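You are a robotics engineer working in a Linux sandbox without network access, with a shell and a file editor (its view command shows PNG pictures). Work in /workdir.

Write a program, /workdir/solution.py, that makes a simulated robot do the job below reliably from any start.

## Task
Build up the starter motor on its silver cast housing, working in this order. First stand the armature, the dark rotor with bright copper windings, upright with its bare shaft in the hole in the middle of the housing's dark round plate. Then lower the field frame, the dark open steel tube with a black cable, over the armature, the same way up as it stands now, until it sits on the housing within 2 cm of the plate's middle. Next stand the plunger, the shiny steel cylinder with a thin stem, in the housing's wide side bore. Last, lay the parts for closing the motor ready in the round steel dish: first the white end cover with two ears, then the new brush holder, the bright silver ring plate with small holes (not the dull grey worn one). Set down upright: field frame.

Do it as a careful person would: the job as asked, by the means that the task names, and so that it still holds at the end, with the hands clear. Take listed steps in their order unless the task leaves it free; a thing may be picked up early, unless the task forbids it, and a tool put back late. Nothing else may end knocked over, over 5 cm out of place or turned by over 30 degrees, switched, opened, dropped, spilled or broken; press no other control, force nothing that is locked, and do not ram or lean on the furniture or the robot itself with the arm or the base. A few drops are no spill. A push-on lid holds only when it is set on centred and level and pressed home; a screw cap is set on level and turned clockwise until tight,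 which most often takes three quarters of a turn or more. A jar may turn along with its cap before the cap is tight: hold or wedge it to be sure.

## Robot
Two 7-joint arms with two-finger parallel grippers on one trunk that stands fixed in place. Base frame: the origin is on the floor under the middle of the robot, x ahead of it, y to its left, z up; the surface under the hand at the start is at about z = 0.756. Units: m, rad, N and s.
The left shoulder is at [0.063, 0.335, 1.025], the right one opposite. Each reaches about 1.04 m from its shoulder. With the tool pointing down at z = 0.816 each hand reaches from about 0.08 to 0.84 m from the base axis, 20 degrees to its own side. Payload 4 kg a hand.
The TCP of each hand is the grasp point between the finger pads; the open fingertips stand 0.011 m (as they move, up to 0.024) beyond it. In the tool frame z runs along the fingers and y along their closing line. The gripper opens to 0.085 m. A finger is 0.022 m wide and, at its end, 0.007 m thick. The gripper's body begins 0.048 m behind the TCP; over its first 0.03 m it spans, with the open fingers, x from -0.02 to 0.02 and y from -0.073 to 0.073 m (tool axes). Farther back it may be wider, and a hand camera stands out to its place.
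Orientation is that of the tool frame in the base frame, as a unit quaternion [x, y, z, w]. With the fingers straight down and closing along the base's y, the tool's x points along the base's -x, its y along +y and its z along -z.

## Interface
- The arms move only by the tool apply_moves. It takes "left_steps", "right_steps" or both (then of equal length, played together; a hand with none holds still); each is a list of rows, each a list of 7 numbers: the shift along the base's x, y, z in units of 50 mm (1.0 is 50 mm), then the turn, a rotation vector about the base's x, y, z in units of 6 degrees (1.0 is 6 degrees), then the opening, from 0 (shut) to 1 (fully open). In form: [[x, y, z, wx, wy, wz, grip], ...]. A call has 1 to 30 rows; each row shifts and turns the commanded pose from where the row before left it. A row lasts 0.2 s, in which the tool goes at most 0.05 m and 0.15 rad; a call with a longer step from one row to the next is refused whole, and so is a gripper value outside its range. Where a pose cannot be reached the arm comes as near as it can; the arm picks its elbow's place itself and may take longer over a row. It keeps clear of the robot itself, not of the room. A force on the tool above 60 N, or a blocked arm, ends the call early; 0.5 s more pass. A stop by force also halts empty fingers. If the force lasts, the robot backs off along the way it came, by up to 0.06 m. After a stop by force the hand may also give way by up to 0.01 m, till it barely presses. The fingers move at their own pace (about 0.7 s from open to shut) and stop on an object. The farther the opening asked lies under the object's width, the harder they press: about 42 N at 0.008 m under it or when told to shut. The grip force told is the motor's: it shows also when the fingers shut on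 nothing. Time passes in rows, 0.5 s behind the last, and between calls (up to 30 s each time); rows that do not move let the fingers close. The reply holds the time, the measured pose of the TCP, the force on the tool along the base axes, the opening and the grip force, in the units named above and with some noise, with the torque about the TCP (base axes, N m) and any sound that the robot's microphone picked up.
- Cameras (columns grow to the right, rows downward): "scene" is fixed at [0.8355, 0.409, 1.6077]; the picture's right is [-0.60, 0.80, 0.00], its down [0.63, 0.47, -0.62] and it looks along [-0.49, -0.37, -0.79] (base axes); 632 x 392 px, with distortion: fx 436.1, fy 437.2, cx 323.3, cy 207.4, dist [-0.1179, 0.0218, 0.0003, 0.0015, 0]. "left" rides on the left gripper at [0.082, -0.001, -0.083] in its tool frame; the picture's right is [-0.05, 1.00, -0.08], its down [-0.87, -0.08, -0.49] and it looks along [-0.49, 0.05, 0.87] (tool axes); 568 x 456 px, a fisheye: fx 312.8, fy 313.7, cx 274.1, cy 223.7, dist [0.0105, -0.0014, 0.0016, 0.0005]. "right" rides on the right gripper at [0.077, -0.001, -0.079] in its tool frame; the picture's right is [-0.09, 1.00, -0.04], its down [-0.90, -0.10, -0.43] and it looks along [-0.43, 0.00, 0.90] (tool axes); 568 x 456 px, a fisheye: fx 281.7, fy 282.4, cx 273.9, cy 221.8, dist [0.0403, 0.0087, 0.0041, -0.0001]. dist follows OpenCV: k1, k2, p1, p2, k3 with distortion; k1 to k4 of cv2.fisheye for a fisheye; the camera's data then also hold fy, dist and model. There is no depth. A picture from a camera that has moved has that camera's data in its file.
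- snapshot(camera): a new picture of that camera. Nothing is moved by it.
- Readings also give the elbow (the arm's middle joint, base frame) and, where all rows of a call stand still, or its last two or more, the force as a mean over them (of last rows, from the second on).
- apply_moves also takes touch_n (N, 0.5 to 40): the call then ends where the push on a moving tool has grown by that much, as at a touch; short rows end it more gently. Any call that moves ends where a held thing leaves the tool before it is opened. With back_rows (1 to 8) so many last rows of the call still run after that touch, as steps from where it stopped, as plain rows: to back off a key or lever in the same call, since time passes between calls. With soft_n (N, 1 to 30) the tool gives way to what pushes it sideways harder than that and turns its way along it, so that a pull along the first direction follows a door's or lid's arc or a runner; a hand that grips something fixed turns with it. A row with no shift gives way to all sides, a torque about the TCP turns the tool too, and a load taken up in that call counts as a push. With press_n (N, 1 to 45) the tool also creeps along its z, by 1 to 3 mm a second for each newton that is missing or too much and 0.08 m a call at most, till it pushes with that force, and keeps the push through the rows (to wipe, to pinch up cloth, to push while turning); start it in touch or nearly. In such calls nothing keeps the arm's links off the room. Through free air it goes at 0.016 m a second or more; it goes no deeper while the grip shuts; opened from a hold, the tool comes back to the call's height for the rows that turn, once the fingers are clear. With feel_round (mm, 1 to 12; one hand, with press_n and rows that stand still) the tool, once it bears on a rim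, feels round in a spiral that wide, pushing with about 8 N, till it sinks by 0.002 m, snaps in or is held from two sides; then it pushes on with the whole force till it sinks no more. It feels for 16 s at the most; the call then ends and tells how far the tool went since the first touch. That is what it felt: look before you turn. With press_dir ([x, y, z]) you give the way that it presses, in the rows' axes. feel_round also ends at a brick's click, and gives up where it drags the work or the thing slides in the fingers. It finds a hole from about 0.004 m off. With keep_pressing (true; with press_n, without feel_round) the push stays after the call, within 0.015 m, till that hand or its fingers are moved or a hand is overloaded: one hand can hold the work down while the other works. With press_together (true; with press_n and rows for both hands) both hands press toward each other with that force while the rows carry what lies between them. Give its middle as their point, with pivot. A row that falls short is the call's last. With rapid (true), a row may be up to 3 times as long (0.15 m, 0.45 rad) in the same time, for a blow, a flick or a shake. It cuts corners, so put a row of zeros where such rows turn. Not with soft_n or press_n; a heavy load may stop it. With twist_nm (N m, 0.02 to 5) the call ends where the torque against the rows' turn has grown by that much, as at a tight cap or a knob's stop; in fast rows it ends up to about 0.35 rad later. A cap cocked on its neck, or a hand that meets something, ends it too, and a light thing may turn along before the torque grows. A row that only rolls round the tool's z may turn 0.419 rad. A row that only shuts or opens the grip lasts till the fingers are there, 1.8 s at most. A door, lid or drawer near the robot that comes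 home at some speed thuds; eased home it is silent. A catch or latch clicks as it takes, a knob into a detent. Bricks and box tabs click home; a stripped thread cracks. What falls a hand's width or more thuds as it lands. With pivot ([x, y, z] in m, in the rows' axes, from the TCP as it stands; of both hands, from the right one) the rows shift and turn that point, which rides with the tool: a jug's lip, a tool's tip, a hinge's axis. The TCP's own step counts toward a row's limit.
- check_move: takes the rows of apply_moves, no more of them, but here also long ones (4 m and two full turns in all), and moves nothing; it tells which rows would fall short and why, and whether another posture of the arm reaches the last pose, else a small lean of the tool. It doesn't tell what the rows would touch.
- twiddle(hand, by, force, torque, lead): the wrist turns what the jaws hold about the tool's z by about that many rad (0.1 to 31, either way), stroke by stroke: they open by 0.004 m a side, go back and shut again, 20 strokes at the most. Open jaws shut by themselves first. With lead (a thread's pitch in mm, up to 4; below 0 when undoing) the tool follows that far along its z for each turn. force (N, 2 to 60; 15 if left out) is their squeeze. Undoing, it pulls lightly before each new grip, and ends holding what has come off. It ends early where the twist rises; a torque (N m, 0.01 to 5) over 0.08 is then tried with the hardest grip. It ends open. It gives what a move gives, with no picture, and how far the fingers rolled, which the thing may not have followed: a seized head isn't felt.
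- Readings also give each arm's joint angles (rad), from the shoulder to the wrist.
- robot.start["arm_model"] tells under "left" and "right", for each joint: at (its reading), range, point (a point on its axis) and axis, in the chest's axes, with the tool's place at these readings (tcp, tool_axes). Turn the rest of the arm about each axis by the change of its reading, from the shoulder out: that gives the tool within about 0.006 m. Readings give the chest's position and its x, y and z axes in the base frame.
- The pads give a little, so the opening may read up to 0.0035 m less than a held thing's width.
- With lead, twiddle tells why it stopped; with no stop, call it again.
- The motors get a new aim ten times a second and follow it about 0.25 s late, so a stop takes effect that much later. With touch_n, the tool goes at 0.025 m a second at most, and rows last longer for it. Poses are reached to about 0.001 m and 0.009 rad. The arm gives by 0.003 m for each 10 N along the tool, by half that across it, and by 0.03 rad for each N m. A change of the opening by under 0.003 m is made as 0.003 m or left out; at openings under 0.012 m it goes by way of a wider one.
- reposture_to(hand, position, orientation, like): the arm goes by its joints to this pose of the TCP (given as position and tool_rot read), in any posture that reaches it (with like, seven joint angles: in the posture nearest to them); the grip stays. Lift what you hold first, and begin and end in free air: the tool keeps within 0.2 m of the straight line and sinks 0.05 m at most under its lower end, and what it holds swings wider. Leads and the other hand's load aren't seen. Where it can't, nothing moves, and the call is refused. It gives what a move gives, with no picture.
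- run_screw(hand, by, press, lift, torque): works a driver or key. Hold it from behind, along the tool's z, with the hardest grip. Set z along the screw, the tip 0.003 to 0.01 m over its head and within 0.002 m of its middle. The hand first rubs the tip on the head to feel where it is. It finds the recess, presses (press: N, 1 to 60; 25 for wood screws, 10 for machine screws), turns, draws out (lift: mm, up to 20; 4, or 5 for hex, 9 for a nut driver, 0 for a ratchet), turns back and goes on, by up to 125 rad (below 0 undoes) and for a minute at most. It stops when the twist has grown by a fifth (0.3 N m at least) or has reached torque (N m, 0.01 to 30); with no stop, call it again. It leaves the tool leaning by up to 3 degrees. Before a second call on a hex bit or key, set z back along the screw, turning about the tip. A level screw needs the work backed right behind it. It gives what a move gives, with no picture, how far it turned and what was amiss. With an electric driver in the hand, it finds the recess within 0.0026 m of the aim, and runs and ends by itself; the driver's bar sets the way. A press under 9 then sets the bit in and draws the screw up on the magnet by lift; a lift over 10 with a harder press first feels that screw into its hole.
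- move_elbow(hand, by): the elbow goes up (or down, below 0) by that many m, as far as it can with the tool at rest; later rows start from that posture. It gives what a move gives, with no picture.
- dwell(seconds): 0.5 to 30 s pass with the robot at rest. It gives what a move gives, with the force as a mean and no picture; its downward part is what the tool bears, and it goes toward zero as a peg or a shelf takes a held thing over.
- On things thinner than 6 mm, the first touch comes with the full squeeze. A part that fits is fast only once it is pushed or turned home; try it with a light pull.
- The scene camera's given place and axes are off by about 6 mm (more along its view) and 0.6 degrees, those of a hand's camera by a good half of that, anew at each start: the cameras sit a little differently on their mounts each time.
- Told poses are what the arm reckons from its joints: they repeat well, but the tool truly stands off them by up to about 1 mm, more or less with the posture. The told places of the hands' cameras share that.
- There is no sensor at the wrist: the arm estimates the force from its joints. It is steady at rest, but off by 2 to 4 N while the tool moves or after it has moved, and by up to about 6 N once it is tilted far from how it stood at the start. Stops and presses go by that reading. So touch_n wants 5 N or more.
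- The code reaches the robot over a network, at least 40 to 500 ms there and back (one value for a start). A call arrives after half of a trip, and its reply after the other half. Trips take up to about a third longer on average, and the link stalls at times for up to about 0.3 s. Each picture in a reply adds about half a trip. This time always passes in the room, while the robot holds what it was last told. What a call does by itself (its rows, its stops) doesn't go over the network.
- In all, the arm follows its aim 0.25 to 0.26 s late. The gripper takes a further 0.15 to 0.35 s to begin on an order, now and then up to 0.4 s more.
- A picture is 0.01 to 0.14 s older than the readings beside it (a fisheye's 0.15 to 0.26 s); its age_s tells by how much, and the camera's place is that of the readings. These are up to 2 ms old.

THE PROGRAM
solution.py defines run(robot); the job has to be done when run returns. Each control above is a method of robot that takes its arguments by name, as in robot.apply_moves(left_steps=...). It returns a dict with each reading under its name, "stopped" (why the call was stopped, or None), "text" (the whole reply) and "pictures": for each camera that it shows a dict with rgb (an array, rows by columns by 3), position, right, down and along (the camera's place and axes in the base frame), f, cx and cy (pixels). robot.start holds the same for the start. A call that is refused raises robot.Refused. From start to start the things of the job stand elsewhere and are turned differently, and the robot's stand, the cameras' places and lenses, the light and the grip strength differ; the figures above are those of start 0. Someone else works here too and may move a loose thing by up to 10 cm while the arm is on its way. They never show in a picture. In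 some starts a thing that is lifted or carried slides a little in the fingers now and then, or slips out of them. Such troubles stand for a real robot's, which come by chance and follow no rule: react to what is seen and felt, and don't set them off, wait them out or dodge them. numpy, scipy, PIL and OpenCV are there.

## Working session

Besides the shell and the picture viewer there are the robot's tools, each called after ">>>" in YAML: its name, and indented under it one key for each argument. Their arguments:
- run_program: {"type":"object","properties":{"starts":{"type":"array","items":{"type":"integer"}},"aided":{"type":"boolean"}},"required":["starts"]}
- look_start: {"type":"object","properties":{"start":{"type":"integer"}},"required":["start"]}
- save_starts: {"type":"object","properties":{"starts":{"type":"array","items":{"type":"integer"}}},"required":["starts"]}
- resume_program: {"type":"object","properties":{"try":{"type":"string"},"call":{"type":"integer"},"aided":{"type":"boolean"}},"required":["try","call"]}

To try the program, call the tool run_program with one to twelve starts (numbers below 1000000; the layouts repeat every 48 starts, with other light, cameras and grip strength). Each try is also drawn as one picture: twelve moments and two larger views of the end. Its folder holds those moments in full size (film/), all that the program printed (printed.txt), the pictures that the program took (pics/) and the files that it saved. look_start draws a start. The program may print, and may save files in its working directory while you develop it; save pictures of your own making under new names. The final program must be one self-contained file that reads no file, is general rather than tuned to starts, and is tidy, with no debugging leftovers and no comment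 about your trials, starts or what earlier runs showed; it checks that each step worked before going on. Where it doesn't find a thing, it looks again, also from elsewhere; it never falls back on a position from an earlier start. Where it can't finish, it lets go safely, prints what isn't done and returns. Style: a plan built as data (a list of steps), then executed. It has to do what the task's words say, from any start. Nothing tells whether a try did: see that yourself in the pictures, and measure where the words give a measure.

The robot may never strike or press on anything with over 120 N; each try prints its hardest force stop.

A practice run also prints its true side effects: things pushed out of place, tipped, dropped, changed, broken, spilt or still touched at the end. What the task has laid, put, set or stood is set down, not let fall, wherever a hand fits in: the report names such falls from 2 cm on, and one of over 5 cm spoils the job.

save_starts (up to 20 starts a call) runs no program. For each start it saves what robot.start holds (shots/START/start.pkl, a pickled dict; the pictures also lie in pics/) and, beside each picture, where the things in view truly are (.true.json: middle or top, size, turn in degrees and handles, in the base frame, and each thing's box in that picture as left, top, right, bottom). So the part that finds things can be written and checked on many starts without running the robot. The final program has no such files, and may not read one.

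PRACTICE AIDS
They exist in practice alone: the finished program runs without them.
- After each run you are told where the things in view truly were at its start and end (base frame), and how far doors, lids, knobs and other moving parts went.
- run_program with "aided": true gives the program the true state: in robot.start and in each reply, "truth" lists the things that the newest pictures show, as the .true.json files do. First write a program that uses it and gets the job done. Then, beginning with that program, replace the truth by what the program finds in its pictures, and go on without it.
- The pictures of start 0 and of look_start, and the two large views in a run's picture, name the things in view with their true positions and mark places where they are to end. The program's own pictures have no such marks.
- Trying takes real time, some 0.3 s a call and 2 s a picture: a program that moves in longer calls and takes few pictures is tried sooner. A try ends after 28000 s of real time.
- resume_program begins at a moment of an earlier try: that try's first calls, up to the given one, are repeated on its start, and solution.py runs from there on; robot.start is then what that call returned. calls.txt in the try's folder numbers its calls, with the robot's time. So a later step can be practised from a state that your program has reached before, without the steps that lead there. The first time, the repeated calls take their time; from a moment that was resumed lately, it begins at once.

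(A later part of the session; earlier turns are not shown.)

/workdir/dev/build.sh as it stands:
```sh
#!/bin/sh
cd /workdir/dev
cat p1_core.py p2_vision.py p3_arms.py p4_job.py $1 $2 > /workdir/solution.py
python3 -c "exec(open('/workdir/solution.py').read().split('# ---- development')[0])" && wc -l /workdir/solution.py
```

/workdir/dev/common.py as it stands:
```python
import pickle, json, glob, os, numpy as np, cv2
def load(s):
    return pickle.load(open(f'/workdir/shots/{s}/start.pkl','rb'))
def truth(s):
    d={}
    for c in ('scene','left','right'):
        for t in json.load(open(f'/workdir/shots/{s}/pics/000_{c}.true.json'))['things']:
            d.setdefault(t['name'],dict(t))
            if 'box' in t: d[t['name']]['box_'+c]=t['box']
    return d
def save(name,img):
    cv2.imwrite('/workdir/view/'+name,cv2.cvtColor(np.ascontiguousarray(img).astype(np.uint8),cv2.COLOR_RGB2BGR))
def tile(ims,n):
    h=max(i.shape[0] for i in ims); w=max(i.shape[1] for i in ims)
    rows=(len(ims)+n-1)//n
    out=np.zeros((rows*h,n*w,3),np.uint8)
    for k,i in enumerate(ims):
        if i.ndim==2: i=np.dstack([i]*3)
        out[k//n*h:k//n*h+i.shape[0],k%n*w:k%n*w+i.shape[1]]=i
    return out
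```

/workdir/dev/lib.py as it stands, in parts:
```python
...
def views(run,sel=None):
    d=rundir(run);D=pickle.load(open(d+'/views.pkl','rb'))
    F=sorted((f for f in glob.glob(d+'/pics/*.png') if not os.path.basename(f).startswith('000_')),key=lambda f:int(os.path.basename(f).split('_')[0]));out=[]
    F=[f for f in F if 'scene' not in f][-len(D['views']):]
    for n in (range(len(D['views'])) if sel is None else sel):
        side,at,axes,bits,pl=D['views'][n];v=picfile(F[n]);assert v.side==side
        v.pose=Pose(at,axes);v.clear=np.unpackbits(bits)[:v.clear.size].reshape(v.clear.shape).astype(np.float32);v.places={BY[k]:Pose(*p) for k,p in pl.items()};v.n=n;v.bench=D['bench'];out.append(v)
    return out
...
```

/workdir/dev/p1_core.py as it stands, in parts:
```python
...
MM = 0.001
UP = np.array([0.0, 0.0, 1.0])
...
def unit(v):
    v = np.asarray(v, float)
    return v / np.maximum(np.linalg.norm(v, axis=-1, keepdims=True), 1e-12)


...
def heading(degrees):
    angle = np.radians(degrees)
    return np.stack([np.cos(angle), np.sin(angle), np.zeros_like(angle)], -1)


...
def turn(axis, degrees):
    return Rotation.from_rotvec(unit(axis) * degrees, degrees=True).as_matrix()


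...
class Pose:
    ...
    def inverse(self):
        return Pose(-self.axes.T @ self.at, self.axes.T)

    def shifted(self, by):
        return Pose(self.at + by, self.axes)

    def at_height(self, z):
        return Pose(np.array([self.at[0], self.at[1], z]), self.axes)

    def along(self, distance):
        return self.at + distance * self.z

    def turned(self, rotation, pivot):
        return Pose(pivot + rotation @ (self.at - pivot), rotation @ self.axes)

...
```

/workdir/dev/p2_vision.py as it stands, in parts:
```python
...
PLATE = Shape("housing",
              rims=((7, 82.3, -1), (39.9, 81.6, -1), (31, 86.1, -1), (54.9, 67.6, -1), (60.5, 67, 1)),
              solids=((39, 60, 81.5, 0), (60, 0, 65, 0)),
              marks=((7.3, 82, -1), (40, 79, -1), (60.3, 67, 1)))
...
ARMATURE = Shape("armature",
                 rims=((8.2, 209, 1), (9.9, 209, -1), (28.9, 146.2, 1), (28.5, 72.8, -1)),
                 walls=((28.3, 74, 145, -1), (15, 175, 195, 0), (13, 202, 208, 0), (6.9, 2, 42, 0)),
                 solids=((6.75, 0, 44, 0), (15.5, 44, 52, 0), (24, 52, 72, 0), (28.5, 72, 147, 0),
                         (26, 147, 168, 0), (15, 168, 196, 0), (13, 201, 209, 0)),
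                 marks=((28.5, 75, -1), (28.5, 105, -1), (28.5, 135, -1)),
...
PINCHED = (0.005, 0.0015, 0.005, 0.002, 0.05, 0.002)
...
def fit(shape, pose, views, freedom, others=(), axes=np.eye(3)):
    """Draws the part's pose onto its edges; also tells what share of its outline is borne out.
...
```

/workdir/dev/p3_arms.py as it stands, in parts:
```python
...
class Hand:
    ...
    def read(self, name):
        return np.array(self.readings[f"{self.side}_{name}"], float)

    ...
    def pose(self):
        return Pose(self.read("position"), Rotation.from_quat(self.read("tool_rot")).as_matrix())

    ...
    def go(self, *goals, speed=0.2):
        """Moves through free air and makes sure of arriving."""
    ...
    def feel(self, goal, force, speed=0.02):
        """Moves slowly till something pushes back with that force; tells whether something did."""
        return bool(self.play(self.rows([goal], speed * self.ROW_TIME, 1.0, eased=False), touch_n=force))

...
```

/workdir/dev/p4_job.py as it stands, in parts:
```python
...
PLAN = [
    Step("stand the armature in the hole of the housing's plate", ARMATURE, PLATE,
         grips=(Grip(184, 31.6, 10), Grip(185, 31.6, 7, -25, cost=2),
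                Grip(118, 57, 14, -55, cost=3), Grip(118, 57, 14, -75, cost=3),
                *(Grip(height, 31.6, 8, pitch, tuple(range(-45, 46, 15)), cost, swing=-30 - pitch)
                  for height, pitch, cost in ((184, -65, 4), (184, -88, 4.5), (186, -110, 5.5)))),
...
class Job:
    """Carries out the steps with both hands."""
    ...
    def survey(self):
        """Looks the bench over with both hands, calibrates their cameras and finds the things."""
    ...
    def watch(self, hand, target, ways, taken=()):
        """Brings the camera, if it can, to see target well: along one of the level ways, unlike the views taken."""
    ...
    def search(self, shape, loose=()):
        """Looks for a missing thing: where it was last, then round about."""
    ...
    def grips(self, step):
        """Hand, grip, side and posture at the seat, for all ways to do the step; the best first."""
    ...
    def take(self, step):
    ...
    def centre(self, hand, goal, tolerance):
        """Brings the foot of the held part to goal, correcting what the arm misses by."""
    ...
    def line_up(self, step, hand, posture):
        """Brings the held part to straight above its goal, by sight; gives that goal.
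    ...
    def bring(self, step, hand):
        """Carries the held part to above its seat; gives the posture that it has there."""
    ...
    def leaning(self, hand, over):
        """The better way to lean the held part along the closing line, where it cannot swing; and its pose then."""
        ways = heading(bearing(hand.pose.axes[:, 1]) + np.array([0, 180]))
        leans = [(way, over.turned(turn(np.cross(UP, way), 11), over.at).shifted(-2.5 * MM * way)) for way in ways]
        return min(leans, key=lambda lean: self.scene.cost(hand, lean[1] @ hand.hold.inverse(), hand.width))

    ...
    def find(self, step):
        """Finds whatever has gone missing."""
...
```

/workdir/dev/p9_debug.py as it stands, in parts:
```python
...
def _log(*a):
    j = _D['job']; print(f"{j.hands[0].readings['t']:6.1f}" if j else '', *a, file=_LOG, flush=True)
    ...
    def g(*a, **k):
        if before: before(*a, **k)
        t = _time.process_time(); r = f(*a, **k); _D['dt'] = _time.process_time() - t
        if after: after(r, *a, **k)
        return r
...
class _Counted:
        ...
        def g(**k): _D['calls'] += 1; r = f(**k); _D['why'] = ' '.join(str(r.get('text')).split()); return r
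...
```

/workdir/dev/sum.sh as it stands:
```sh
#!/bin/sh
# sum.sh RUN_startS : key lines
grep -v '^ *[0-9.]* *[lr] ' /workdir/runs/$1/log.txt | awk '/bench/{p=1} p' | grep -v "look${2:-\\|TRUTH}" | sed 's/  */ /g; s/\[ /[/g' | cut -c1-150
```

View /workdir/view/a.png

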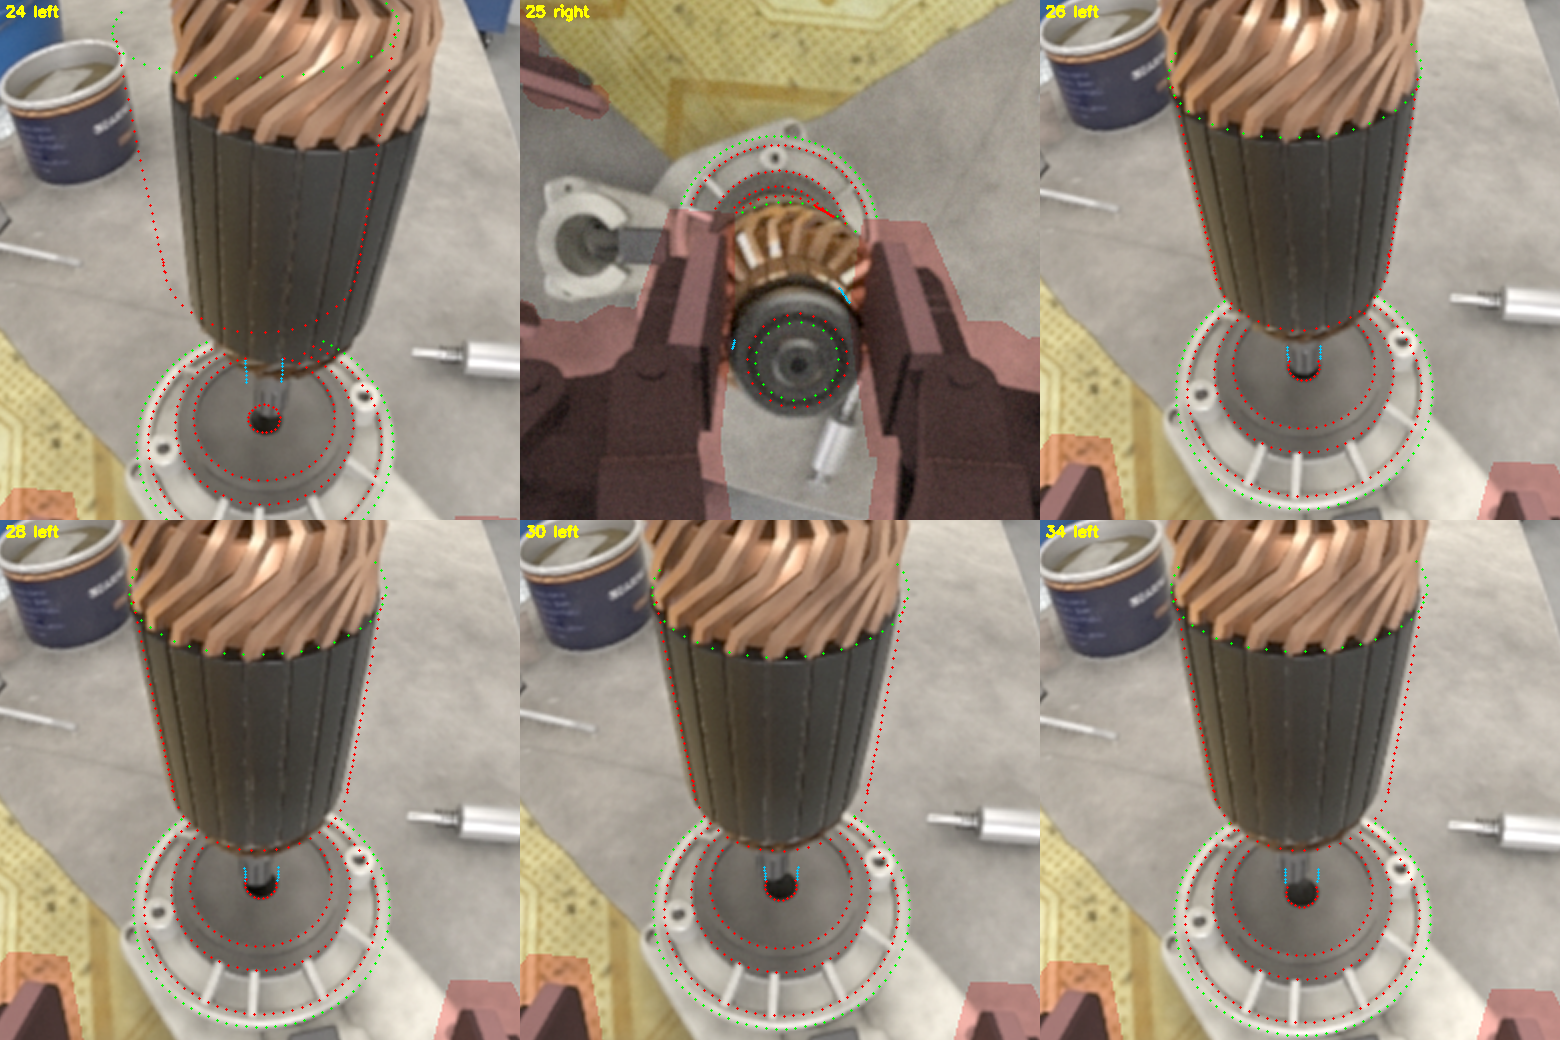

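```bash
cd /workdir/dev; cat > t41.py <<'EOF'
import re,glob,numpy as np,sys
for f in sorted(sum((glob.glob(f'/workdir/runs/{r}_*/log.txt') for r in sys.argv[1:]),[])):
    L=open(f).read().split('STEP 1')[0].split('\n')
    b=[float(l.split()[-1]) for l in L if ' bench ' in l]
    if not b: continue
    b=b[0]*1000; out=[]; prev=None
    for i,l in enumerate(L):
        if 'GRIP armature' in l: out.append('G'+'/'.join(l.split()[4:6]))
        if 'TROUBLE' in l: out.append('!'+l.split('TROUBLE')[1].split('[')[0][13:28].strip().replace(' ','_'))
        m=re.search(r'F \[(.*?)\].*foot \[(.*?)\] z\[(.*?)\]',l)
        if m:
            F,at,z=[np.array(g.split(),float) for g in m.groups()]
            lean=np.hypot(*z[:2])>8
            if lean and ' T ' in l and at[2]-b<95:
                s=[]
                for k in L[i:i+3]:
                    mm=re.search(r'F \[(.*?)\].*foot \[(.*?)\] z\[(.*?)\]',k)
                    if mm:
                        F2,a2,_=[np.array(g.split(),float) for g in mm.groups()]
                        s.append(f"{a2[2]-b-82:.1f}/{F2[2]:.0f}/{F2[:2]@z[:2]/np.hypot(*z[:2]):.0f}")
                out.append('['+' '.join(s)+']')
    print(f.split('/')[-2][4:],*out)
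EOF
python3 t41.py 052 055
```

```text
start246 G184/0 !has_slipped_fr G184/0 !has_slipped_fr G118/-75 !is_not_where_it [-2.3/-8/-2 -2.7/-10/-5 -3.9/-10/-4]
start288 G184/0 [-0.4/-9/-0 -0.1/-10/-3 -1.9/-10/-1]
start290 G184/0 [-0.2/-9/0 -0.6/-12/-2 -1.9/-11/-0]
start291 G185/-25 [-2.4/-8/0 -2.4/-9/-2 -3.4/-11/-2]
start292 G184/0 [-0.9/-8/-0 -0.8/-11/-1 -1.3/-12/-0]
start293 G184/0 [-1.5/-8/1 -0.6/-10/-3 -2.0/-10/1]
start295 G184/0 [4.0/-11/-1 4.8/-11/-2 3.9/-12/0] [-0.5/-8/-1 -0.2/-12/-4 -1.4/-12/-0]
start296 G184/0 [-6.1/-10/-2 -4.3/-10/-3 -5.5/-9/1]
start298 G184/0 [-5.5/-10/1 -4.6/-10/-4 -6.3/-12/-0]
start300 G184/0 [-0.3/-7/1 -0.0/-11/-3 -1.2/-11/1]
start301 G184/0 !could_not_be_b G184/0 !has_slipped_fr G184/-88 [0.4/-11/-0 2.0/-13/-1 0.6/-7/1] [2.7/-10/-0 2.6/-10/-2 0.8/-12/2] [3.5/-9/1 3.5/-11/-3 2.4/-12/1] [2.4/-9/-0 2.8/-10/-1 1.5/-8/2] [2.5/-9/-0 2.7/-11/-2 1.6/-12/1] !has_slipped_fr !is_nowhere_to !is_nowhere_to !is_nowhere_to !is_nowhere_to !is_nowhere_to !is_nowhere_to !is_nowhere_to !is_nowhere_to !ork_in_10_attem
start302 G184/0 [0.1/-9/1 -0.4/-11/-1 -1.4/-11/2]
start303 G184/0 [-1.0/-10/-2 -0.4/-16/-6 -1.2/-15/-1]
start304 G184/0 [-0.8/-7/-1 -0.4/-11/-3 -1.3/-12/-0]
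start305 G184/0 [-1.9/-8/1 -1.1/-12/-1 -2.5/-10/0]
start306 G184/0 [-0.2/-10/-0 -0.0/-13/-3 -1.4/-14/-1]
start307 G184/0 [-1.2/-8/2 -0.9/-11/-4 -2.3/-11/1]
start308 G184/0 !has_slipped_fr G184/0 [-1.3/-10/1 -0.8/-11/-1 -2.6/-12/1]
start309 G184/0 [-0.5/-8/1 0.2/-10/-4 -0.4/-10/2] [-0.6/-6/0 -0.5/-11/-2 -1.9/-10/-0]
start310 G184/0 [-1.3/-7/1 -1.0/-10/-3 -2.5/-9/2]
start311 G184/0 [0.9/-10/1 0.5/-12/-3 -0.2/-12/1]
start312 G184/0 [-1.1/-10/-0 -0.2/-11/-3 -1.8/-11/-1]
```

```bash
cd /workdir/dev; cat x_piv.py | head -60; cat pecks.sh; for r in 044_start120 045_start129 047_start129; do echo $r; ./sum.sh $r | awk '/STEP 1/{exit} 1' | grep "GRIP\|hold\|TROUBLE" | cut -c1-130; done
```

```text
def _run(robot):
    S = pickle.load(open('/workdir/runs/038_start120/state0.pkl', 'rb'))
    robot.start['arm_model'] = S['model']
    robot.start['pictures'] = {c: robot.snapshot(camera=c)['pictures'][c] for c in ('left', 'right')}
    job = Job(robot); hand = job.hands[1]; b = job.scene.bench = S['bench']
    hand.correction = Pose(*S['corr'][1])
    def tr():
        r = robot.snapshot(camera='scene')
        print([(t['centre'], t['tilt'], t['foot_top_z']) for t in r['truth'] if t['name'] == 'armature'], hand.pose.at * 1000, hand.width, hand.read('wrist_force'), hand.read('grip_force'))
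    d = heading(37); foot = np.array([.642, -.428, b + .0285]) - .1055 * d
    place = Pose(foot, turn(UP, 37) @ turn([0, 1, 0], 90))
    g = Grip(186, 31.6, 8, -88)
    tool = min((place @ g.tool(s) for s in (-35, 35)), key=lambda p: p.z[1]); side = 35 if np.allclose(tool.at, (place @ g.tool(35)).at) else -35
    print(_p(tool))
    hand.opening = 0.046
    hand.go(Pose(tool.along(-0.08), tool.axes).at_height(1.0), Pose(tool.along(-0.08), tool.axes))
    print(hand.feel(tool, 10)); hand.go(tool, speed=0.02)
    hand.set_opening(0.037); hand.set_opening(0.016); tr()
    for a0, a1 in ((12, 25), (25, 45), (45, 60), (60, 75), (75, 90)):
        way = [place.turned(turn(np.cross(d, UP), a), place.at).at_height(b + max(0.0285 * np.cos(np.radians(a)) - 0.072 * np.sin(np.radians(a)), 0.007 * np.cos(np.radians(a))))
               @ Grip(186, 31.6, 8, -88 + a * 88 / 90).tool(side * min(1, (90 - a) / 65)) for a in np.linspace(a0, a1, 4)[1:]]
        hand.go(*way, speed=0.05); tr()
    hand.go(hand.pose.shifted(0.04 * UP), speed=0.03); tr()
    robot.dwell(seconds=5); tr()
#!/bin/sh
awk '/STEP 0/{p=1} /STEP 1/{p=0} p' /workdir/runs/$1/log.txt | grep 'pilot\|touch\|hold \|TRUTH arm\|TROUBLE' | sed 's/  */ /g; s/\[ /[/g; s/ [lr] [0-9]* T .* F/ F/; s/ w[0-9].*foot//' | cut -c1-130
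044_start120
 128.3 GRIP armature right 184 0 345 [406.6 -402.9 952.3] z[-0. 0. -57.3] x-15 1.3s
 128.3 TROUBLE the armature is not where it was [0.1]
 157.3 GRIP armature right 186 -88 -45 [700. -370. 807.9] z[26.4 -30.8 -40.4] x36 0.4s
 157.3 TROUBLE the armature is not where it was [0.41]
 185.9 GRIP armature right 186 -110 -45 [695.8 -375.1 793.8] z[38.7 -18.3 -38.1] x52 0.3s
 198.9 TROUBLE stopped in row 12 (right hand): the held thing left the tool; the commanded pose is now the measured one []
 232.6 GRIP armature right 186 -88 -45 [699.7 -376.4 794.5] z[26.1 -31. -40.5] x41 0.4s
 268.1 hold [-90.6 -1.7 177.2] z[28.1 0.2 -49.9] x-49 -> [-119.3 -1.5 159.4] z[34.2 0.3 -46. ] x-51 [0.83, 0.49, 0.48, 0.47, 0.47,
 277.9 hold [-119.4 -1.6 159.4] z[34.2 0.3 -46. ] x-51 -> [-119. -1.6 158.9] z[34.2 0.4 -45.9] x-51 [0.74, 0.57, 0.53, 0.51, 0.5, 
045_start129
 99.6 GRIP armature right 184 0 345 [460.1 -456. 956. ] z[-0. 0. -57.3] x-15 1.2s
 118.3 TROUBLE the armature has slipped from the fingers [530.9 -234.1 888.7] []
 156.1 GRIP armature right 186 -110 30 [659.9 -429.9 799.7] z[33.1 3.4 -46.6] x-58 0.5s
 192.0 hold [-89.9 -0.9 176.5] z[28.4 0.3 -49.8] x34 -> [-95.6 -1.4 184.3] z[25.7 0.4 -51.2] x33 [0.68, 0.66, 0.53, 0.52, 0.52, 0.
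 202.5 hold [-95.6 -1.4 184.3] z[25.7 0.4 -51.2] x33 -> [-96. -1.6 183.6] z[25.8 0.3 -51.2] x33 [0.68, 0.68, 0.57, 0.53, 0.51, 0.5
 229.6 hold [-96.1 -1.6 183.5] z[25.8 0.3 -51.2] x33 -> [-96.3 -1.4 191.2] z[24.8 0.4 -51.7] x33 [0.67, 0.66, 0.55, 0.54, 0.53, 0.
 241.2 hold [-96.3 -1.4 191.3] z[24.8 0.4 -51.7] x33 -> [-96.4 -1.8 191.5] z[24.8 0.4 -51.7] x33 [0.7, 0.69, 0.55, 0.53, 0.53, 0.4
047_start129
 103.7 GRIP armature right 184 0 345 [460.4 -456.1 956. ] z[-0. 0. -57.3] x-15 1.7s
 121.6 TROUBLE the armature has slipped from the fingers [508.2 -305.2 890. ] []
 158.3 GRIP armature right 186 -110 -30 [733.8 -354. 799.7] z[32.3 -8. -46.6] x50 0.5s
 158.3 TROUBLE the armature is not where it was [0.38]
 186.9 GRIP armature right 186 -110 -30 [736. -354.3 799.7] z[32.1 -8.9 -46.6] x49 0.5s
 186.9 TROUBLE the armature is not where it was [0.42]
 215.8 GRIP armature right 186 -110 -30 [737.1 -353.2 799.7] z[32.1 -9. -46.6] x49 0.5s
 234.4 TROUBLE stopped in row 4 (right hand): the held thing left the tool; the commanded pose is now the measured one []
 268.0 GRIP armature right 118 -75 330 [717.7 -391.3 795.8] z[2.1 -32.9 -46.8] x30 0.2s
 268.0 TROUBLE the armature is not where it was [0.42]
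 297.5 GRIP armature right 186 -110 -30 [763.7 -349.7 799.7] z[32.1 -8.9 -46.6] x49 0.5s
 297.5 TROUBLE the armature is not where it was [0.42]
 326.5 GRIP armature right 186 -110 -30 [761.8 -351.6 799.7] z[32.1 -9. -46.6] x49 0.5s
 362.7 hold [-89.6 0. 176.9] z[28.1 -0.1 -49.9] x-34 -> [-94.8 -0. 184.5] z[25.7 -0.1 -51.2] x-33 [0.69, 0.67, 0.58, 0.56, 0.55, 0
 374.7 hold [-95.1 0.1 184.4] z[25.7 -0.1 -51.2] x-33 -> [-95.6 0.9 185.1] z[25.8 -0.2 -51.2] x-33 [0.69, 0.62, 0.58, 0.54, 0.53, 
 400.6 hold [-94.9 0.6 185.5] z[25.8 -0.2 -51.2] x-33 -> [-94.6 0.9 187.2] z[25.1 -0.3 -51.5] x-33 [0.7, 0.66, 0.6, 0.51, 0.5, 0.4
 422.1 hold [-94.5 0.8 187.3] z[25.1 -0.3 -51.5] x-33 -> [-93.7 0.9 187.7] z[24.8 -0.2 -51.7] x-33 [0.71, 0.66, 0.55, 0.48, 0.48, 
```

```bash
cd /workdir/dev; cat > x_ins.py <<'EOF'

def _variant(job, hand, over, lean, back, slide, down, keep, down2):
    way = job.leaning(hand, over)[0]
    def at(angle, ahead, z):
        return over.turned(turn(np.cross(UP, way), angle), over.at).shifted(ahead * MM * way).at_height(z)
    job.centre(hand, at(lean, -back, over.at[2]), 0.5 * MM)
    hand.feel(hand.pose.shifted(-12 * MM * UP), 6, speed=0.006)
    hand.go(hand.pose.shifted((slide * way - down * UP) * MM), speed=0.006)
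    z = hand.load.at[2]
    way_ = ([at(lean / 2, keep, z - down2 * MM)] if keep else []) + [at(0, 0, z - (down2 + 1) * MM)]
    hand.go(*(p @ hand.hold.inverse() for p in way_), speed=0.03)
_V = dict(A=(11, 2.5, 7, 0, 0, 0), B=(11, 3, 9, 1.5, 4, 1), C=(19, 3, 9, 1.5, 4, 1.5))
def _run(robot):
    import dataclasses
    job = Job(robot); job.survey(); step = PLAN[0]
    side = int(job.hands[0].readings['arm_model']['left']['tcp'][0] * 1e4) % 2
    step = PLAN[0] = dataclasses.replace(step, grips=step.grips[2:4] if side else step.grips[:2])
    for _ in range(3):
        try:
            job.find(step); hand = job.take(step); break
        except Trouble as t:
            print(t)
    posture = job.bring(step, hand); goal = step.goal(job.scene.places, posture)
    way = job.leaning(hand, hand.load)[0]
    hand.claims.append(hand.load.turned(turn(np.cross(UP, way), 19), hand.load.at) @ hand.hold.inverse())
    job.watch(hand.other, (hand.load.at + goal.at) / 2, np.outer((1, -1), hand.pose.axes[:, 1]))
    R = {k: '' for k in _V}
    try:
        for off in ((0, 0), (2.5, 0), (-2.5, 0), (0, 2), (0, -2), (2, 2), (-2, -2)):
            for k, v in _V.items():
                goal = job.line_up(step, hand, posture)
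                way = job.leaning(hand, hand.load)[0]
                _log('TRY', k, off)
                _variant(job, hand, Pose(goal.at + (off[0] * way + off[1] * np.cross(UP, way)) * MM, hand.load.axes).at_height(hand.load.at[2]), *v)
                hand.feel(hand.pose.shifted(-10 * MM * UP), 6)
                R[k] += '+' if hand.load.at[2] < job.scene.bench + 0.075 else '-'
                hand.go(hand.pose.shifted((goal.at[2] + 0.048 - hand.load.at[2]) * UP), speed=0.02)
    finally:
        print(hand.grip.height, hand.grip.pitch, R)
EOF
./build.sh p9_debug.py x_ins.py; for s in 0 1 2 3 4 5 6 7 8 9 10 11; do python3 -c "
from common import *
print($s, int(load($s)['arm_model']['left']['tcp'][0]*1e4)%2, end='; ')"; done
```

```text
1641 /workdir/solution.py
0 1; 1 0; 2 1; 3 1; 4 1; 5 1; 6 1; 7 0; 8 0; 9 1; 10 1; 11 0; 
```

```bash
cd /workdir/dev; tail -5 ../solution.py; ls ../runs | tail -3
```

```text
                hand.feel(hand.pose.shifted(-10 * MM * UP), 6)
                R[k] += '+' if hand.load.at[2] < job.scene.bench + 0.075 else '-'
                hand.go(hand.pose.shifted((goal.at[2] + 0.048 - hand.load.at[2]) * UP), speed=0.02)
    finally:
        print(hand.grip.height, hand.grip.pitch, R)
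055_start310
055_start311
055_start312
```

>>> run_program:
  starts: [1,7,8,2,3,5]
  aided: true

```text
start 1: the program ran to its end; ended at 717 s after 377 calls; force stops 0; side effects: armature is still touched; picture: runs/056_start1/film.png
truly, at the start (base frame, m): armature middle [0.489, -0.387, 0.87], turned 131.0 degrees; housing bearing bore top [0.516, -0.132, 0.804], turned -96.0 degrees; field frame middle [0.53, 0.108, 0.832], turned 80.0 degrees; field frame seat top [0.516, -0.132, 0.846], turned -96.0 degrees; solenoid plunger middle [0.374, -0.213, 0.776], turned -95.0 degrees; end cover middle [0.622, 0.277, 0.783], turned -106.0 degrees; screw dish top [0.448, 0.347, 0.778], turned 118.0 degrees; brush holder middle [0.408, 0.121, 0.774], turned -143.0 degrees; drive housing middle [0.503, -0.083, 0.807], turned -96.0 degrees; number three carbon brush middle [0.425, 0.133, 0.773], slid to -0.0 (shut 0.0, open 0.007); shift lever middle [0.486, -0.031, 0.799], turned to -0.0 degrees (shut 0.0, open 25.0); field lead middle [0.579, 0.151, 0.806]; number four carbon brush middle [0.395, 0.138, 0.773], slid to -0.0 (shut 0.0, open 0.007); steel parts dish middle [0.448, 0.347, 0.785], turned 118.0 degrees
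truly, at the end (base frame, m): armature middle [0.517, -0.129, 0.956], turned 165.0 degrees; housing bearing bore top [0.516, -0.131, 0.804], turned -96.0 degrees; field frame middle [0.53, 0.108, 0.832], turned 80.0 degrees; field frame seat top [0.516, -0.131, 0.846], turned -96.0 degrees; solenoid plunger middle [0.374, -0.213, 0.776], turned -95.0 degrees; end cover middle [0.622, 0.277, 0.783], turned -106.0 degrees; screw dish top [0.448, 0.347, 0.778], turned 118.0 degrees; brush holder middle [0.408, 0.121, 0.774], turned -143.0 degrees; drive housing middle [0.503, -0.083, 0.807], turned -96.0 degrees; shift lever middle [0.486, -0.031, 0.799], turned to -0.0 degrees (shut 0.0, open 25.0); number one carbon brush middle [0.391, 0.108, 0.773], slid to -0.0 (shut 0.0, open 0.007); number four carbon brush middle [0.395, 0.138, 0.773], slid to -0.0 (shut 0.0, open 0.007); field lead middle [0.579, 0.151, 0.806]; six by eighty-five millimetre hex bolt middle [0.696, -0.319, 0.768], turned 71.0 degrees; foil seal middle [0.693, -0.453, 0.834], its own corners [[0.685, -0.416, 0.833], [0.665, -0.479, 0.834], [0.701, -0.49, 0.833], [0.721, -0.428, 0.834]], 100% lying open; grease tin middle [0.681, -0.45, 0.808], turned -96.0 degrees
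truly, parts that move: number three carbon brush slides from 0 (shut) to 7 (open) mm: -0 at the start, -0 to -0 on the way, -0 at the end; shift lever turns from 0 (shut) to 25 (open) degrees: -0 at the start, -0 to -0 on the way, -0 at the end; number four carbon brush slides from 0 (shut) to 7 (open) mm: -0 at the start, -0 to -0 on the way, -0 at the end; number one carbon brush slides from 0 (shut) to 7 (open) mm: -0 at the start, -0 to -0 on the way, -0 at the end; empty pail handle turns from 0 (shut) to 236 (open) degrees: -0 at the start, -0 to -0 on the way, -0 at the end; number two carbon brush slides from 0 (shut) to 7 (open) mm: -0 at the start, -0 to -0 on the way, -0 at the end; scrap pail handle turns from 0 (shut) to 236 (open) degrees: -0 at the start, -0 to -0 on the way, -0 at the end
184 0 {'A': '+++++-+', 'B': '+++-+-+', 'C': '+-+----'}

start 7: the program ran to its end; ended at 709 s after 383 calls; force stops 0; side effects: armature is still touched; picture: runs/056_start7/film.png
truly, at the start (base frame, m): armature middle [0.505, -0.396, 0.872], turned -65.0 degrees; housing bearing bore top [0.535, -0.042, 0.807], turned -87.0 degrees; field frame middle [0.548, 0.189, 0.834], turned -168.0 degrees; field frame seat top [0.535, -0.042, 0.849], turned -87.0 degrees; solenoid plunger middle [0.407, -0.143, 0.778], turned -86.0 degrees; end cover middle [0.605, 0.345, 0.786], turned -105.0 degrees; screw dish top [0.407, 0.433, 0.781], turned 71.0 degrees; brush holder middle [0.371, 0.238, 0.776], turned -59.0 degrees; field lead middle [0.49, 0.218, 0.808]; number two carbon brush middle [0.389, 0.249, 0.775], slid to -0.0 (shut 0.0, open 0.007); number three carbon brush middle [0.36, 0.256, 0.775], slid to -0.0 (shut 0.0,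 open 0.007); drive housing middle [0.515, 0.004, 0.81], turned -87.0 degrees; shift lever middle [0.49, 0.053, 0.802], turned to -0.0 degrees (shut 0.0, open 25.0); steel parts dish middle [0.407, 0.433, 0.788], turned 71.0 degrees
truly, at the end (base frame, m): armature middle [0.532, -0.04, 0.96], turned 0.0 degrees; field frame middle [0.548, 0.189, 0.834], turned -168.0 degrees; field frame seat top [0.531, -0.042, 0.849], turned -90.0 degrees; solenoid plunger middle [0.407, -0.143, 0.778], turned -86.0 degrees; plunger bore top [0.488, 0.065, 0.785], turned -90.0 degrees; end cover middle [0.605, 0.345, 0.786], turned -105.0 degrees; screw dish top [0.407, 0.433, 0.781], turned 71.0 degrees; brush holder middle [0.371, 0.238, 0.776], turned -59.0 degrees; drive housing middle [0.513, 0.004, 0.81], turned -90.0 degrees; shift lever middle [0.491, 0.055, 0.802], turned to -0.0 degrees (shut 0.0, open 25.0); field lead middle [0.49, 0.218, 0.808]; number four carbon brush middle [0.353, 0.227, 0.775], slid to -0.0 (shut 0.0, open 0.007); number three carbon brush middle [0.36, 0.256, 0.775], slid to -0.0 (shut 0.0, open 0.007); six by eighty-five millimetre hex bolt middle [0.741, -0.2, 0.771], turned 80.0 degrees; foil seal middle [0.758, -0.333, 0.836], its own corners [[0.745, -0.298, 0.835], [0.734, -0.362, 0.836], [0.771, -0.368, 0.835], [0.782, -0.304, 0.836]], 100% lying open; grease tin middle [0.746, -0.331, 0.811], turned -87.0 degrees
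truly, parts that move: number two carbon brush slides from 0 (shut) to 7 (open) mm: -0 at the start, -0 to -0 on the way, -0 at the end; number three carbon brush slides from 0 (shut) to 7 (open) mm: -0 at the start, -0 to -0 on the way, -0 at the end; shift lever turns from 0 (shut) to 25 (open) degrees: -0 at the start, -0 to -0 on the way, -0 at the end; number four carbon brush slides from 0 (shut) to 7 (open) mm: -0 at the start, -0 to -0 on the way, -0 at the end; empty pail handle turns from 0 (shut) to 236 (open) degrees: -0 at the start, -0 to -0 on the way, -0 at the end; number one carbon brush slides from 0 (shut) to 7 (open) mm: -0 at the start, -0 to -0 on the way, -0 at the end
184 0 {'A': '+++----', 'B': '++-++-+', 'C': '+++++++'}

start 8: the program ran to its end; ended at 636 s after 356 calls; force stops 0; side effects: armature is still touched; picture: runs/056_start8/film.png
truly, at the start (base frame, m): armature middle [0.545, -0.35, 0.868], turned 92.0 degrees; housing bearing bore top [0.602, -0.179, 0.803], turned -93.0 degrees; field frame middle [0.598, 0.068, 0.83], turned 61.0 degrees; field frame seat top [0.602, -0.179, 0.845], turned -93.0 degrees; solenoid plunger middle [0.466, -0.268, 0.774], turned -91.0 degrees; end cover middle [0.69, 0.237, 0.782], turned -95.0 degrees; screw dish top [0.505, 0.298, 0.777], turned -59.0 degrees; brush holder middle [0.442, -0.159, 0.772], turned 105.0 degrees; field lead middle [0.658, 0.093, 0.804]; number three carbon brush middle [0.447, -0.18, 0.771], slid to -0.0 (shut 0.0, open 0.007); steel parts dish middle [0.505, 0.298, 0.784], turned -59.0 degrees; shift lever middle [0.567, -0.08, 0.798], turned to -0.0 degrees (shut 0.0, open 25.0); drive housing middle [0.587, -0.131, 0.806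], turned -93.0 degrees
truly, at the end (base frame, m): armature middle [0.603, -0.176, 0.955], turned 132.0 degrees; field frame middle [0.598, 0.068, 0.83], turned 61.0 degrees; field frame seat top [0.602, -0.179, 0.845], turned -93.0 degrees; solenoid plunger middle [0.466, -0.268, 0.774], turned -91.0 degrees; end cover middle [0.69, 0.237, 0.782], turned -95.0 degrees; screw dish top [0.505, 0.298, 0.777], turned -59.0 degrees; brush holder middle [0.442, -0.159, 0.772], turned 105.0 degrees; shift lever middle [0.567, -0.08, 0.798], turned to -0.0 degrees (shut 0.0, open 25.0); drive housing middle [0.587, -0.131, 0.806], turned -93.0 degrees; field lead middle [0.658, 0.093, 0.804]; number two carbon brush middle [0.421, -0.165, 0.771], slid to -0.0 (shut 0.0, open 0.007); steel parts dish middle [0.505, 0.298, 0.784], turned -59.0 degrees; six by eighty-five millimetre hex bolt middle [0.793, -0.355, 0.767], turned 75.0 degrees; foil seal middle [0.798, -0.49, 0.832], its own corners [[0.788, -0.453, 0.831], [0.772, -0.516, 0.832], [0.808, -0.526, 0.831], [0.825, -0.463, 0.832]], 100% lying open; grease tin middle [0.786, -0.487, 0.807], turned -93.0 degrees
truly, parts that move: number three carbon brush slides from 0 (shut) to 7 (open) mm: -0 at the start, -0 to -0 on the way, -0 at the end; shift lever turns from 0 (shut) to 25 (open) degrees: -0 at the start, -0 to -0 on the way, -0 at the end; number four carbon brush slides from 0 (shut) to 7 (open) mm: -0 at the start, -0 to -0 on the way, -0 at the end; number one carbon brush slides from 0 (shut) to 7 (open) mm: -0 at the start, -0 to -0 on the way, -0 at the end; number two carbon brush slides from 0 (shut) to 7 (open) mm: -0 at the start, -0 to -0 on the way, -0 at the end; empty pail handle turns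 from 0 (shut) to 236 (open) degrees: -0 at the start, -0 to -0 on the way, -0 at the end
184 0 {'A': '+-++---', 'B': '+-+++-+', 'C': '+-+----'}

start 2: the program ran to its end; ended at 618 s after 357 calls; force stops 0; side effects: armature is still touched; picture: runs/056_start2/film.png
truly, at the start (base frame, m): armature middle [0.491, -0.474, 0.861], turned 11.0 degrees; housing bearing bore top [0.601, -0.178, 0.795], turned -95.0 degrees; field frame middle [0.641, 0.096, 0.823], turned -95.0 degrees; field frame seat top [0.601, -0.178, 0.837], turned -95.0 degrees; solenoid plunger middle [0.46, -0.261, 0.767], turned -94.0 degrees; plunger bore top [0.568, -0.068, 0.773], turned -95.0 degrees; end cover middle [0.722, 0.231, 0.774], turned -100.0 degrees; screw dish top [0.528, 0.337, 0.769], turned -135.0 degrees; brush holder middle [0.503, 0.03, 0.765], turned -50.0 degrees; drive housing middle [0.588, -0.13, 0.798], turned -95.0 degrees; number three carbon brush middle [0.49, 0.046, 0.764], slid to -0.0 (shut 0.0, open 0.007); field lead middle [0.595, 0.05, 0.797]; number two carbon brush middle [0.519, 0.043, 0.764], slid to -0.0 (shut 0.0, open 0.007); steel parts dish middle [0.528, 0.337, 0.776], turned -135.0 degrees
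truly, at the end (base frame, m): armature middle [0.617, -0.176, 0.95], turned 67.0 degrees; housing bearing bore top [0.617, -0.179, 0.795], turned -87.0 degrees; field frame middle [0.641, 0.096, 0.823], turned -95.0 degrees; field frame seat top [0.617, -0.179, 0.837], turned -87.0 degrees; solenoid plunger middle [0.46, -0.261, 0.767], turned -94.0 degrees; end cover middle [0.722, 0.231, 0.774], turned -100.0 degrees; screw dish top [0.528, 0.337, 0.769], turned -135.0 degrees; brush holder middle [0.503, 0.03, 0.765], turned -50.0 degrees; drive housing middle [0.597, -0.133, 0.798], turned -87.0 degrees; shift lever middle [0.572, -0.084, 0.79], turned to -0.0 degrees (shut 0.0, open 25.0); field lead middle [0.595, 0.05, 0.797]; number two carbon brush middle [0.519, 0.043, 0.764], slid to -0.0 (shut 0.0, open 0.007); number one carbon brush middle [0.517, 0.014, 0.764], slid to -0.0 (shut 0.0, open 0.007); number three carbon brush middle [0.49, 0.046, 0.764], slid to -0.0 (shut 0.0, open 0.007); number four carbon brush middle [0.487, 0.016, 0.764], slid to -0.0 (shut 0.0, open 0.007); six by eighty-five millimetre hex bolt middle [0.783, -0.364, 0.759], turned 72.0 degrees
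truly, parts that move: number three carbon brush slides from 0 (shut) to 7 (open) mm: -0 at the start, -0 to -0 on the way, -0 at the end; number two carbon brush slides from 0 (shut) to 7 (open) mm: -0 at the start, -0 to -0 on the way, -0 at the end; number one carbon brush slides from 0 (shut) to 7 (open) mm: -0 at the start, -0 to -0 on the way, -0 at the end; shift lever turns from 0 (shut) to 25 (open) degrees: -0 at the start, -0 to -0 on the way, -0 at the end; number four carbon brush slides from 0 (shut) to 7 (open) mm: -0 at the start, -0 to -0 on the way, -0 at the end; empty pail handle turns from 0 (shut) to 236 (open) degrees: -0 at the start, -0 to -0 on the way, -0 at the end
118 -55 {'A': '+++--+-', 'B': '++++-++', 'C': '+++++++'}

start 3: the program ran to its end; ended at 641 s after 386 calls; force stops 0; side effects: armature is still touched; picture: runs/056_start3/film.png
truly, at the start (base frame, m): armature middle [0.486, -0.228, 0.864], turned 8.0 degrees; housing bearing bore top [0.625, -0.048, 0.799], turned -87.0 degrees; field frame middle [0.621, 0.229, 0.826], turned -87.0 degrees; field frame seat top [0.625, -0.048, 0.841], turned -87.0 degrees; solenoid plunger middle [0.498, -0.151, 0.77], turned -85.0 degrees; end cover middle [0.692, 0.368, 0.778], turned -178.0 degrees; screw dish top [0.489, 0.254, 0.773], turned -84.0 degrees; brush holder middle [0.449, 0.045, 0.768], turned 0.0 degrees; drive housing middle [0.604, -0.002, 0.802], turned -87.0 degrees; number one carbon brush middle [0.47, 0.045, 0.767], slid to -0.0 (shut 0.0, open 0.007); number two carbon brush middle [0.449, 0.066, 0.767], slid to -0.0 (shut 0.0, open 0.007); field lead middle [0.584, 0.176, 0.8]; steel parts dish middle [0.489, 0.254, 0.78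], turned -84.0 degrees
truly, at the end (base frame, m): armature middle [0.624, -0.046, 0.949], turned 82.0 degrees; housing bearing bore top [0.624, -0.049, 0.799], turned -87.0 degrees; field frame middle [0.621, 0.229, 0.826], turned -87.0 degrees; field frame seat top [0.624, -0.049, 0.841], turned -87.0 degrees; solenoid plunger middle [0.498, -0.151, 0.77], turned -85.0 degrees; plunger bore top [0.575, 0.055, 0.777], turned -87.0 degrees; end cover middle [0.692, 0.368, 0.778], turned -178.0 degrees; screw dish top [0.489, 0.254, 0.773], turned -84.0 degrees; brush holder middle [0.449, 0.045, 0.768], turned 0.0 degrees; shift lever middle [0.579, 0.046, 0.793], turned to -0.0 degrees (shut 0.0, open 25.0); drive housing middle [0.604, -0.003, 0.802], turned -87.0 degrees; field lead middle [0.584, 0.176, 0.8]; number one carbon brush middle [0.47, 0.045, 0.767], slid to -0.0 (shut 0.0, open 0.007); number two carbon brush middle [0.449, 0.066, 0.767], slid to -0.0 (shut 0.0, open 0.007); number four carbon brush middle [0.449, 0.024, 0.767], slid to -0.0 (shut 0.0, open 0.007); steel parts dish middle [0.489, 0.254, 0.78], turned -84.0 degrees
truly, parts that move: number one carbon brush slides from 0 (shut) to 7 (open) mm: -0 at the start, -0 to -0 on the way, -0 at the end; number two carbon brush slides from 0 (shut) to 7 (open) mm: -0 at the start, -0 to -0 on the way, -0 at the end; number four carbon brush slides from 0 (shut) to 7 (open) mm: -0 at the start, -0 to -0 on the way, -0 at the end; shift lever turns from 0 (shut) to 25 (open) degrees: -0 at the start, -0 to -0 on the way, -0 at the end; number three carbon brush slides from 0 (shut) to 7 (open) mm: -0 at the start, -0 to -0 on the way, -0 at the end; empty pail handle turns from 0 (shut)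 to 236 (open) degrees: -0 at the start, -0 to -0 on the way, -0 at the end
118 -55 {'A': '+++++-+', 'B': '++-+--+', 'C': '+++++--'}

start 5: the program ran to its end; ended at 581 s after 342 calls; force stops 0; side effects: armature is still touched; picture: runs/056_start5/film.png
truly, at the start (base frame, m): armature middle [0.628, -0.272, 0.858], turned -54.0 degrees; housing bearing bore top [0.577, -0.117, 0.792], turned -88.0 degrees; field frame middle [0.601, 0.161, 0.82], turned 116.0 degrees; field frame seat top [0.577, -0.117, 0.834], turned -88.0 degrees; solenoid plunger middle [0.448, -0.218, 0.764], turned -86.0 degrees; plunger bore top [0.529, -0.012, 0.77], turned -88.0 degrees; end cover middle [0.642, 0.302, 0.772], turned -93.0 degrees; screw dish top [0.43, 0.382, 0.766], turned 96.0 degrees; brush holder middle [0.441, 0.103, 0.762], turned 50.0 degrees; drive housing middle [0.557, -0.071, 0.795], turned -88.0 degrees; number two carbon brush middle [0.425, 0.117, 0.761], slid to -0.0 (shut 0.0, open 0.007); number one carbon brush middle [0.455, 0.119, 0.761], slid to -0.0 (shut 0.0, open 0.007); steel parts dish middle [0.43, 0.382, 0.773], turned 96.0 degrees; field lead middle [0.616, 0.224, 0.794]
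truly, at the end (base frame, m): armature middle [0.586, -0.123, 0.946], turned 34.0 degrees; housing bearing bore top [0.584, -0.125, 0.792], turned -83.0 degrees; field frame middle [0.601, 0.161, 0.82], turned 116.0 degrees; field frame seat top [0.584, -0.125, 0.834], turned -83.0 degrees; solenoid plunger middle [0.448, -0.218, 0.764], turned -86.0 degrees; plunger bore top [0.528, -0.024, 0.77], turned -83.0 degrees; end cover middle [0.642, 0.302, 0.772], turned -93.0 degrees; screw dish top [0.43, 0.382, 0.766], turned 96.0 degrees; brush holder middle [0.441, 0.103, 0.762], turned 50.0 degrees; shift lever middle [0.533, -0.033, 0.787], turned to -0.0 degrees (shut 0.0, open 25.0); drive housing middle [0.561, -0.081, 0.795], turned -83.0 degrees; number one carbon brush middle [0.455, 0.119, 0.761], slid to -0.0 (shut 0.0, open 0.007); number two carbon brush middle [0.425, 0.117, 0.761], slid to -0.0 (shut 0.0, open 0.007); field lead middle [0.616, 0.224, 0.794]; six by eighty-five millimetre hex bolt middle [0.782, -0.277, 0.756], turned 79.0 degrees; foil seal middle [0.799, -0.41, 0.822], its own corners [[0.786, -0.375, 0.821], [0.774, -0.439, 0.822], [0.812, -0.446, 0.821], [0.823, -0.381, 0.822]], 100% lying open
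truly, parts that move: number two carbon brush slides from 0 (shut) to 7 (open) mm: -0 at the start, -0 to -0 on the way, -0 at the end; number one carbon brush slides from 0 (shut) to 7 (open) mm: -0 at the start, -0 to -0 on the way, -0 at the end; shift lever turns from 0 (shut) to 25 (open) degrees: -0 at the start, -0 to -0 on the way, -0 at the end; number three carbon brush slides from 0 (shut) to 7 (open) mm: -0 at the start, -0 to -0 on the way, -0 at the end; empty pail handle turns from 0 (shut) to 236 (open) degrees: -0 at the start, -0 to -0 on the way, -0 at the end; number four carbon brush slides from 0 (shut) to 7 (open) mm: -0 at the start, -0 to -0 on the way, -0 at the end
118 -55 {'A': '++-++--', 'B': '+++++-+', 'C': '+++++-+'}
```

```bash
cd /workdir/dev; cat > t42.py <<'EOF'
import re,glob,numpy as np,sys,collections
for f in sorted(glob.glob(f'/workdir/runs/{sys.argv[1]}_*/log.txt')):
    T=open(f).read().split('TRY ')[1:]; D=collections.defaultdict(list)
    for t in T:
        F=np.array([m.split() for m in re.findall(r' F \[(.*?)\]',t)],float)
        c=[np.linalg.norm(np.array(m.split(),float)) for m in re.findall(r'confirm housing \[.*?\] \[(.*?)\]',t)]
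        D[t[0]].append((np.hypot(*F[:,:2].T).max(),F[:,2].max()+11,c[0] if c else 0))
    print(f.split('/')[-2],*[f"{k}: side {np.max(v,0)[0]:.0f} up {np.max(v,0)[1]:.0f} drag {np.sum(v,0)[2]:.1f} |" for k,v in D.items()])
EOF
python3 t42.py 056
cat > t43.py <<'EOF'
from lib import *
U=views('055_start301',range(23,41))
mount=None
for a,b in zip(U[::2],U[1::2]):
    A=a.places[ARMATURE];O=[(s,p) for s,p in a.places.items() if s is not ARMATURE]
    # tool axes: closing line level, from the camera's right
    y=unit(heading(12+90));z=unit(np.cross(y,np.cross(np.array([.42,.09,-.9]),y)));axes=np.column_stack([np.cross(y,z),y,z])
    out=[]
    for fr in (PINCHED,(0.005,0.0015,0.005,0.01,0.05,0.01),(0.005,0.0015,0.005,0.05,0.05,0.05)):
        best=max((fit(ARMATURE,A.turned(turn(y,g),A.along(.195)).shifted(-s*UP),[a,b],fr,O,axes) for g in(-3,0,3) for s in (0,.006,.012)),key=lambda r:r[1])
        out.append(f"{(best[0].at-a.places[PLATE].at)*1000} {best[1]:.2f}")
    print(a.n,*out,sep=' | ')
EOF
python3 t43.py
```

```text
056_start1 A: side 5 up 4 drag 1.4 | B: side 5 up 11 drag 1.2 | C: side 5 up 12 drag 0.9 |
056_start2 A: side 5 up 7 drag 6.0 | B: side 6 up 14 drag 14.7 | C: side 7 up 6 drag 18.7 |
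056_start3 A: side 9 up 9 drag 1.3 | B: side 8 up 27 drag 1.4 | C: side 9 up 12 drag 1.9 |
056_start5 A: side 7 up 5 drag 2.4 | B: side 7 up 8 drag 7.8 | C: side 8 up 15 drag 10.0 |
056_start7 A: side 3 up 5 drag 0.8 | B: side 5 up 7 drag 1.1 | C: side 7 up 7 drag 2.9 |
056_start8 A: side 4 up 7 drag 1.3 | B: side 5 up 12 drag 1.9 | C: side 3 up 12 drag 1.3 |
23 | [ 12.2   2.2 100.2] 0.42 | [ 12.4   2.5 100.2] 0.43 | [ 12.8   4.3 114.9] 0.43
25 | [-0.4  0.2 87.8] 0.76 | [-0.4  0.1 87.8] 0.76 | [-0.4  0.1 87.8] 0.76
27 | [ 2.6  3.1 88.6] 0.63 | [ 2.  -2.2 88.2] 0.74 | [ 2.  -2.7 88.1] 0.71
29 | [ 4.3  1.7 89.6] 0.60 | [ 4.  -5.6 88.2] 0.77 | [ 4.  -6.7 88. ] 0.77
31 | [ 1.6  0.3 88.5] 0.54 | [ 1.  -7.6 87.3] 0.76 | [ 1.1 -8.  87.3] 0.76
33 | [ 2.5 -0.1 90.9] 0.54 | [ 3.8 -7.6 89.2] 0.78 | [ 3.8 -8.3 89.4] 0.78
35 | [ 3.7  0.1 91.4] 0.60 | [ 3.8 -2.5 90.4] 0.68 | [ 4.1 -3.5 89.9] 0.68
37 | [ 1.1  2.9 88.4] 0.57 | [ 2.5 -0.6 87.5] 0.65 | [ 2.6 -1.8 87.5] 0.66
39 | [ 4.5 -1.1 86.9] 0.56 | [ 5.  -2.3 87.3] 0.59 | [ 5.  -2.5 87.3] 0.59
```

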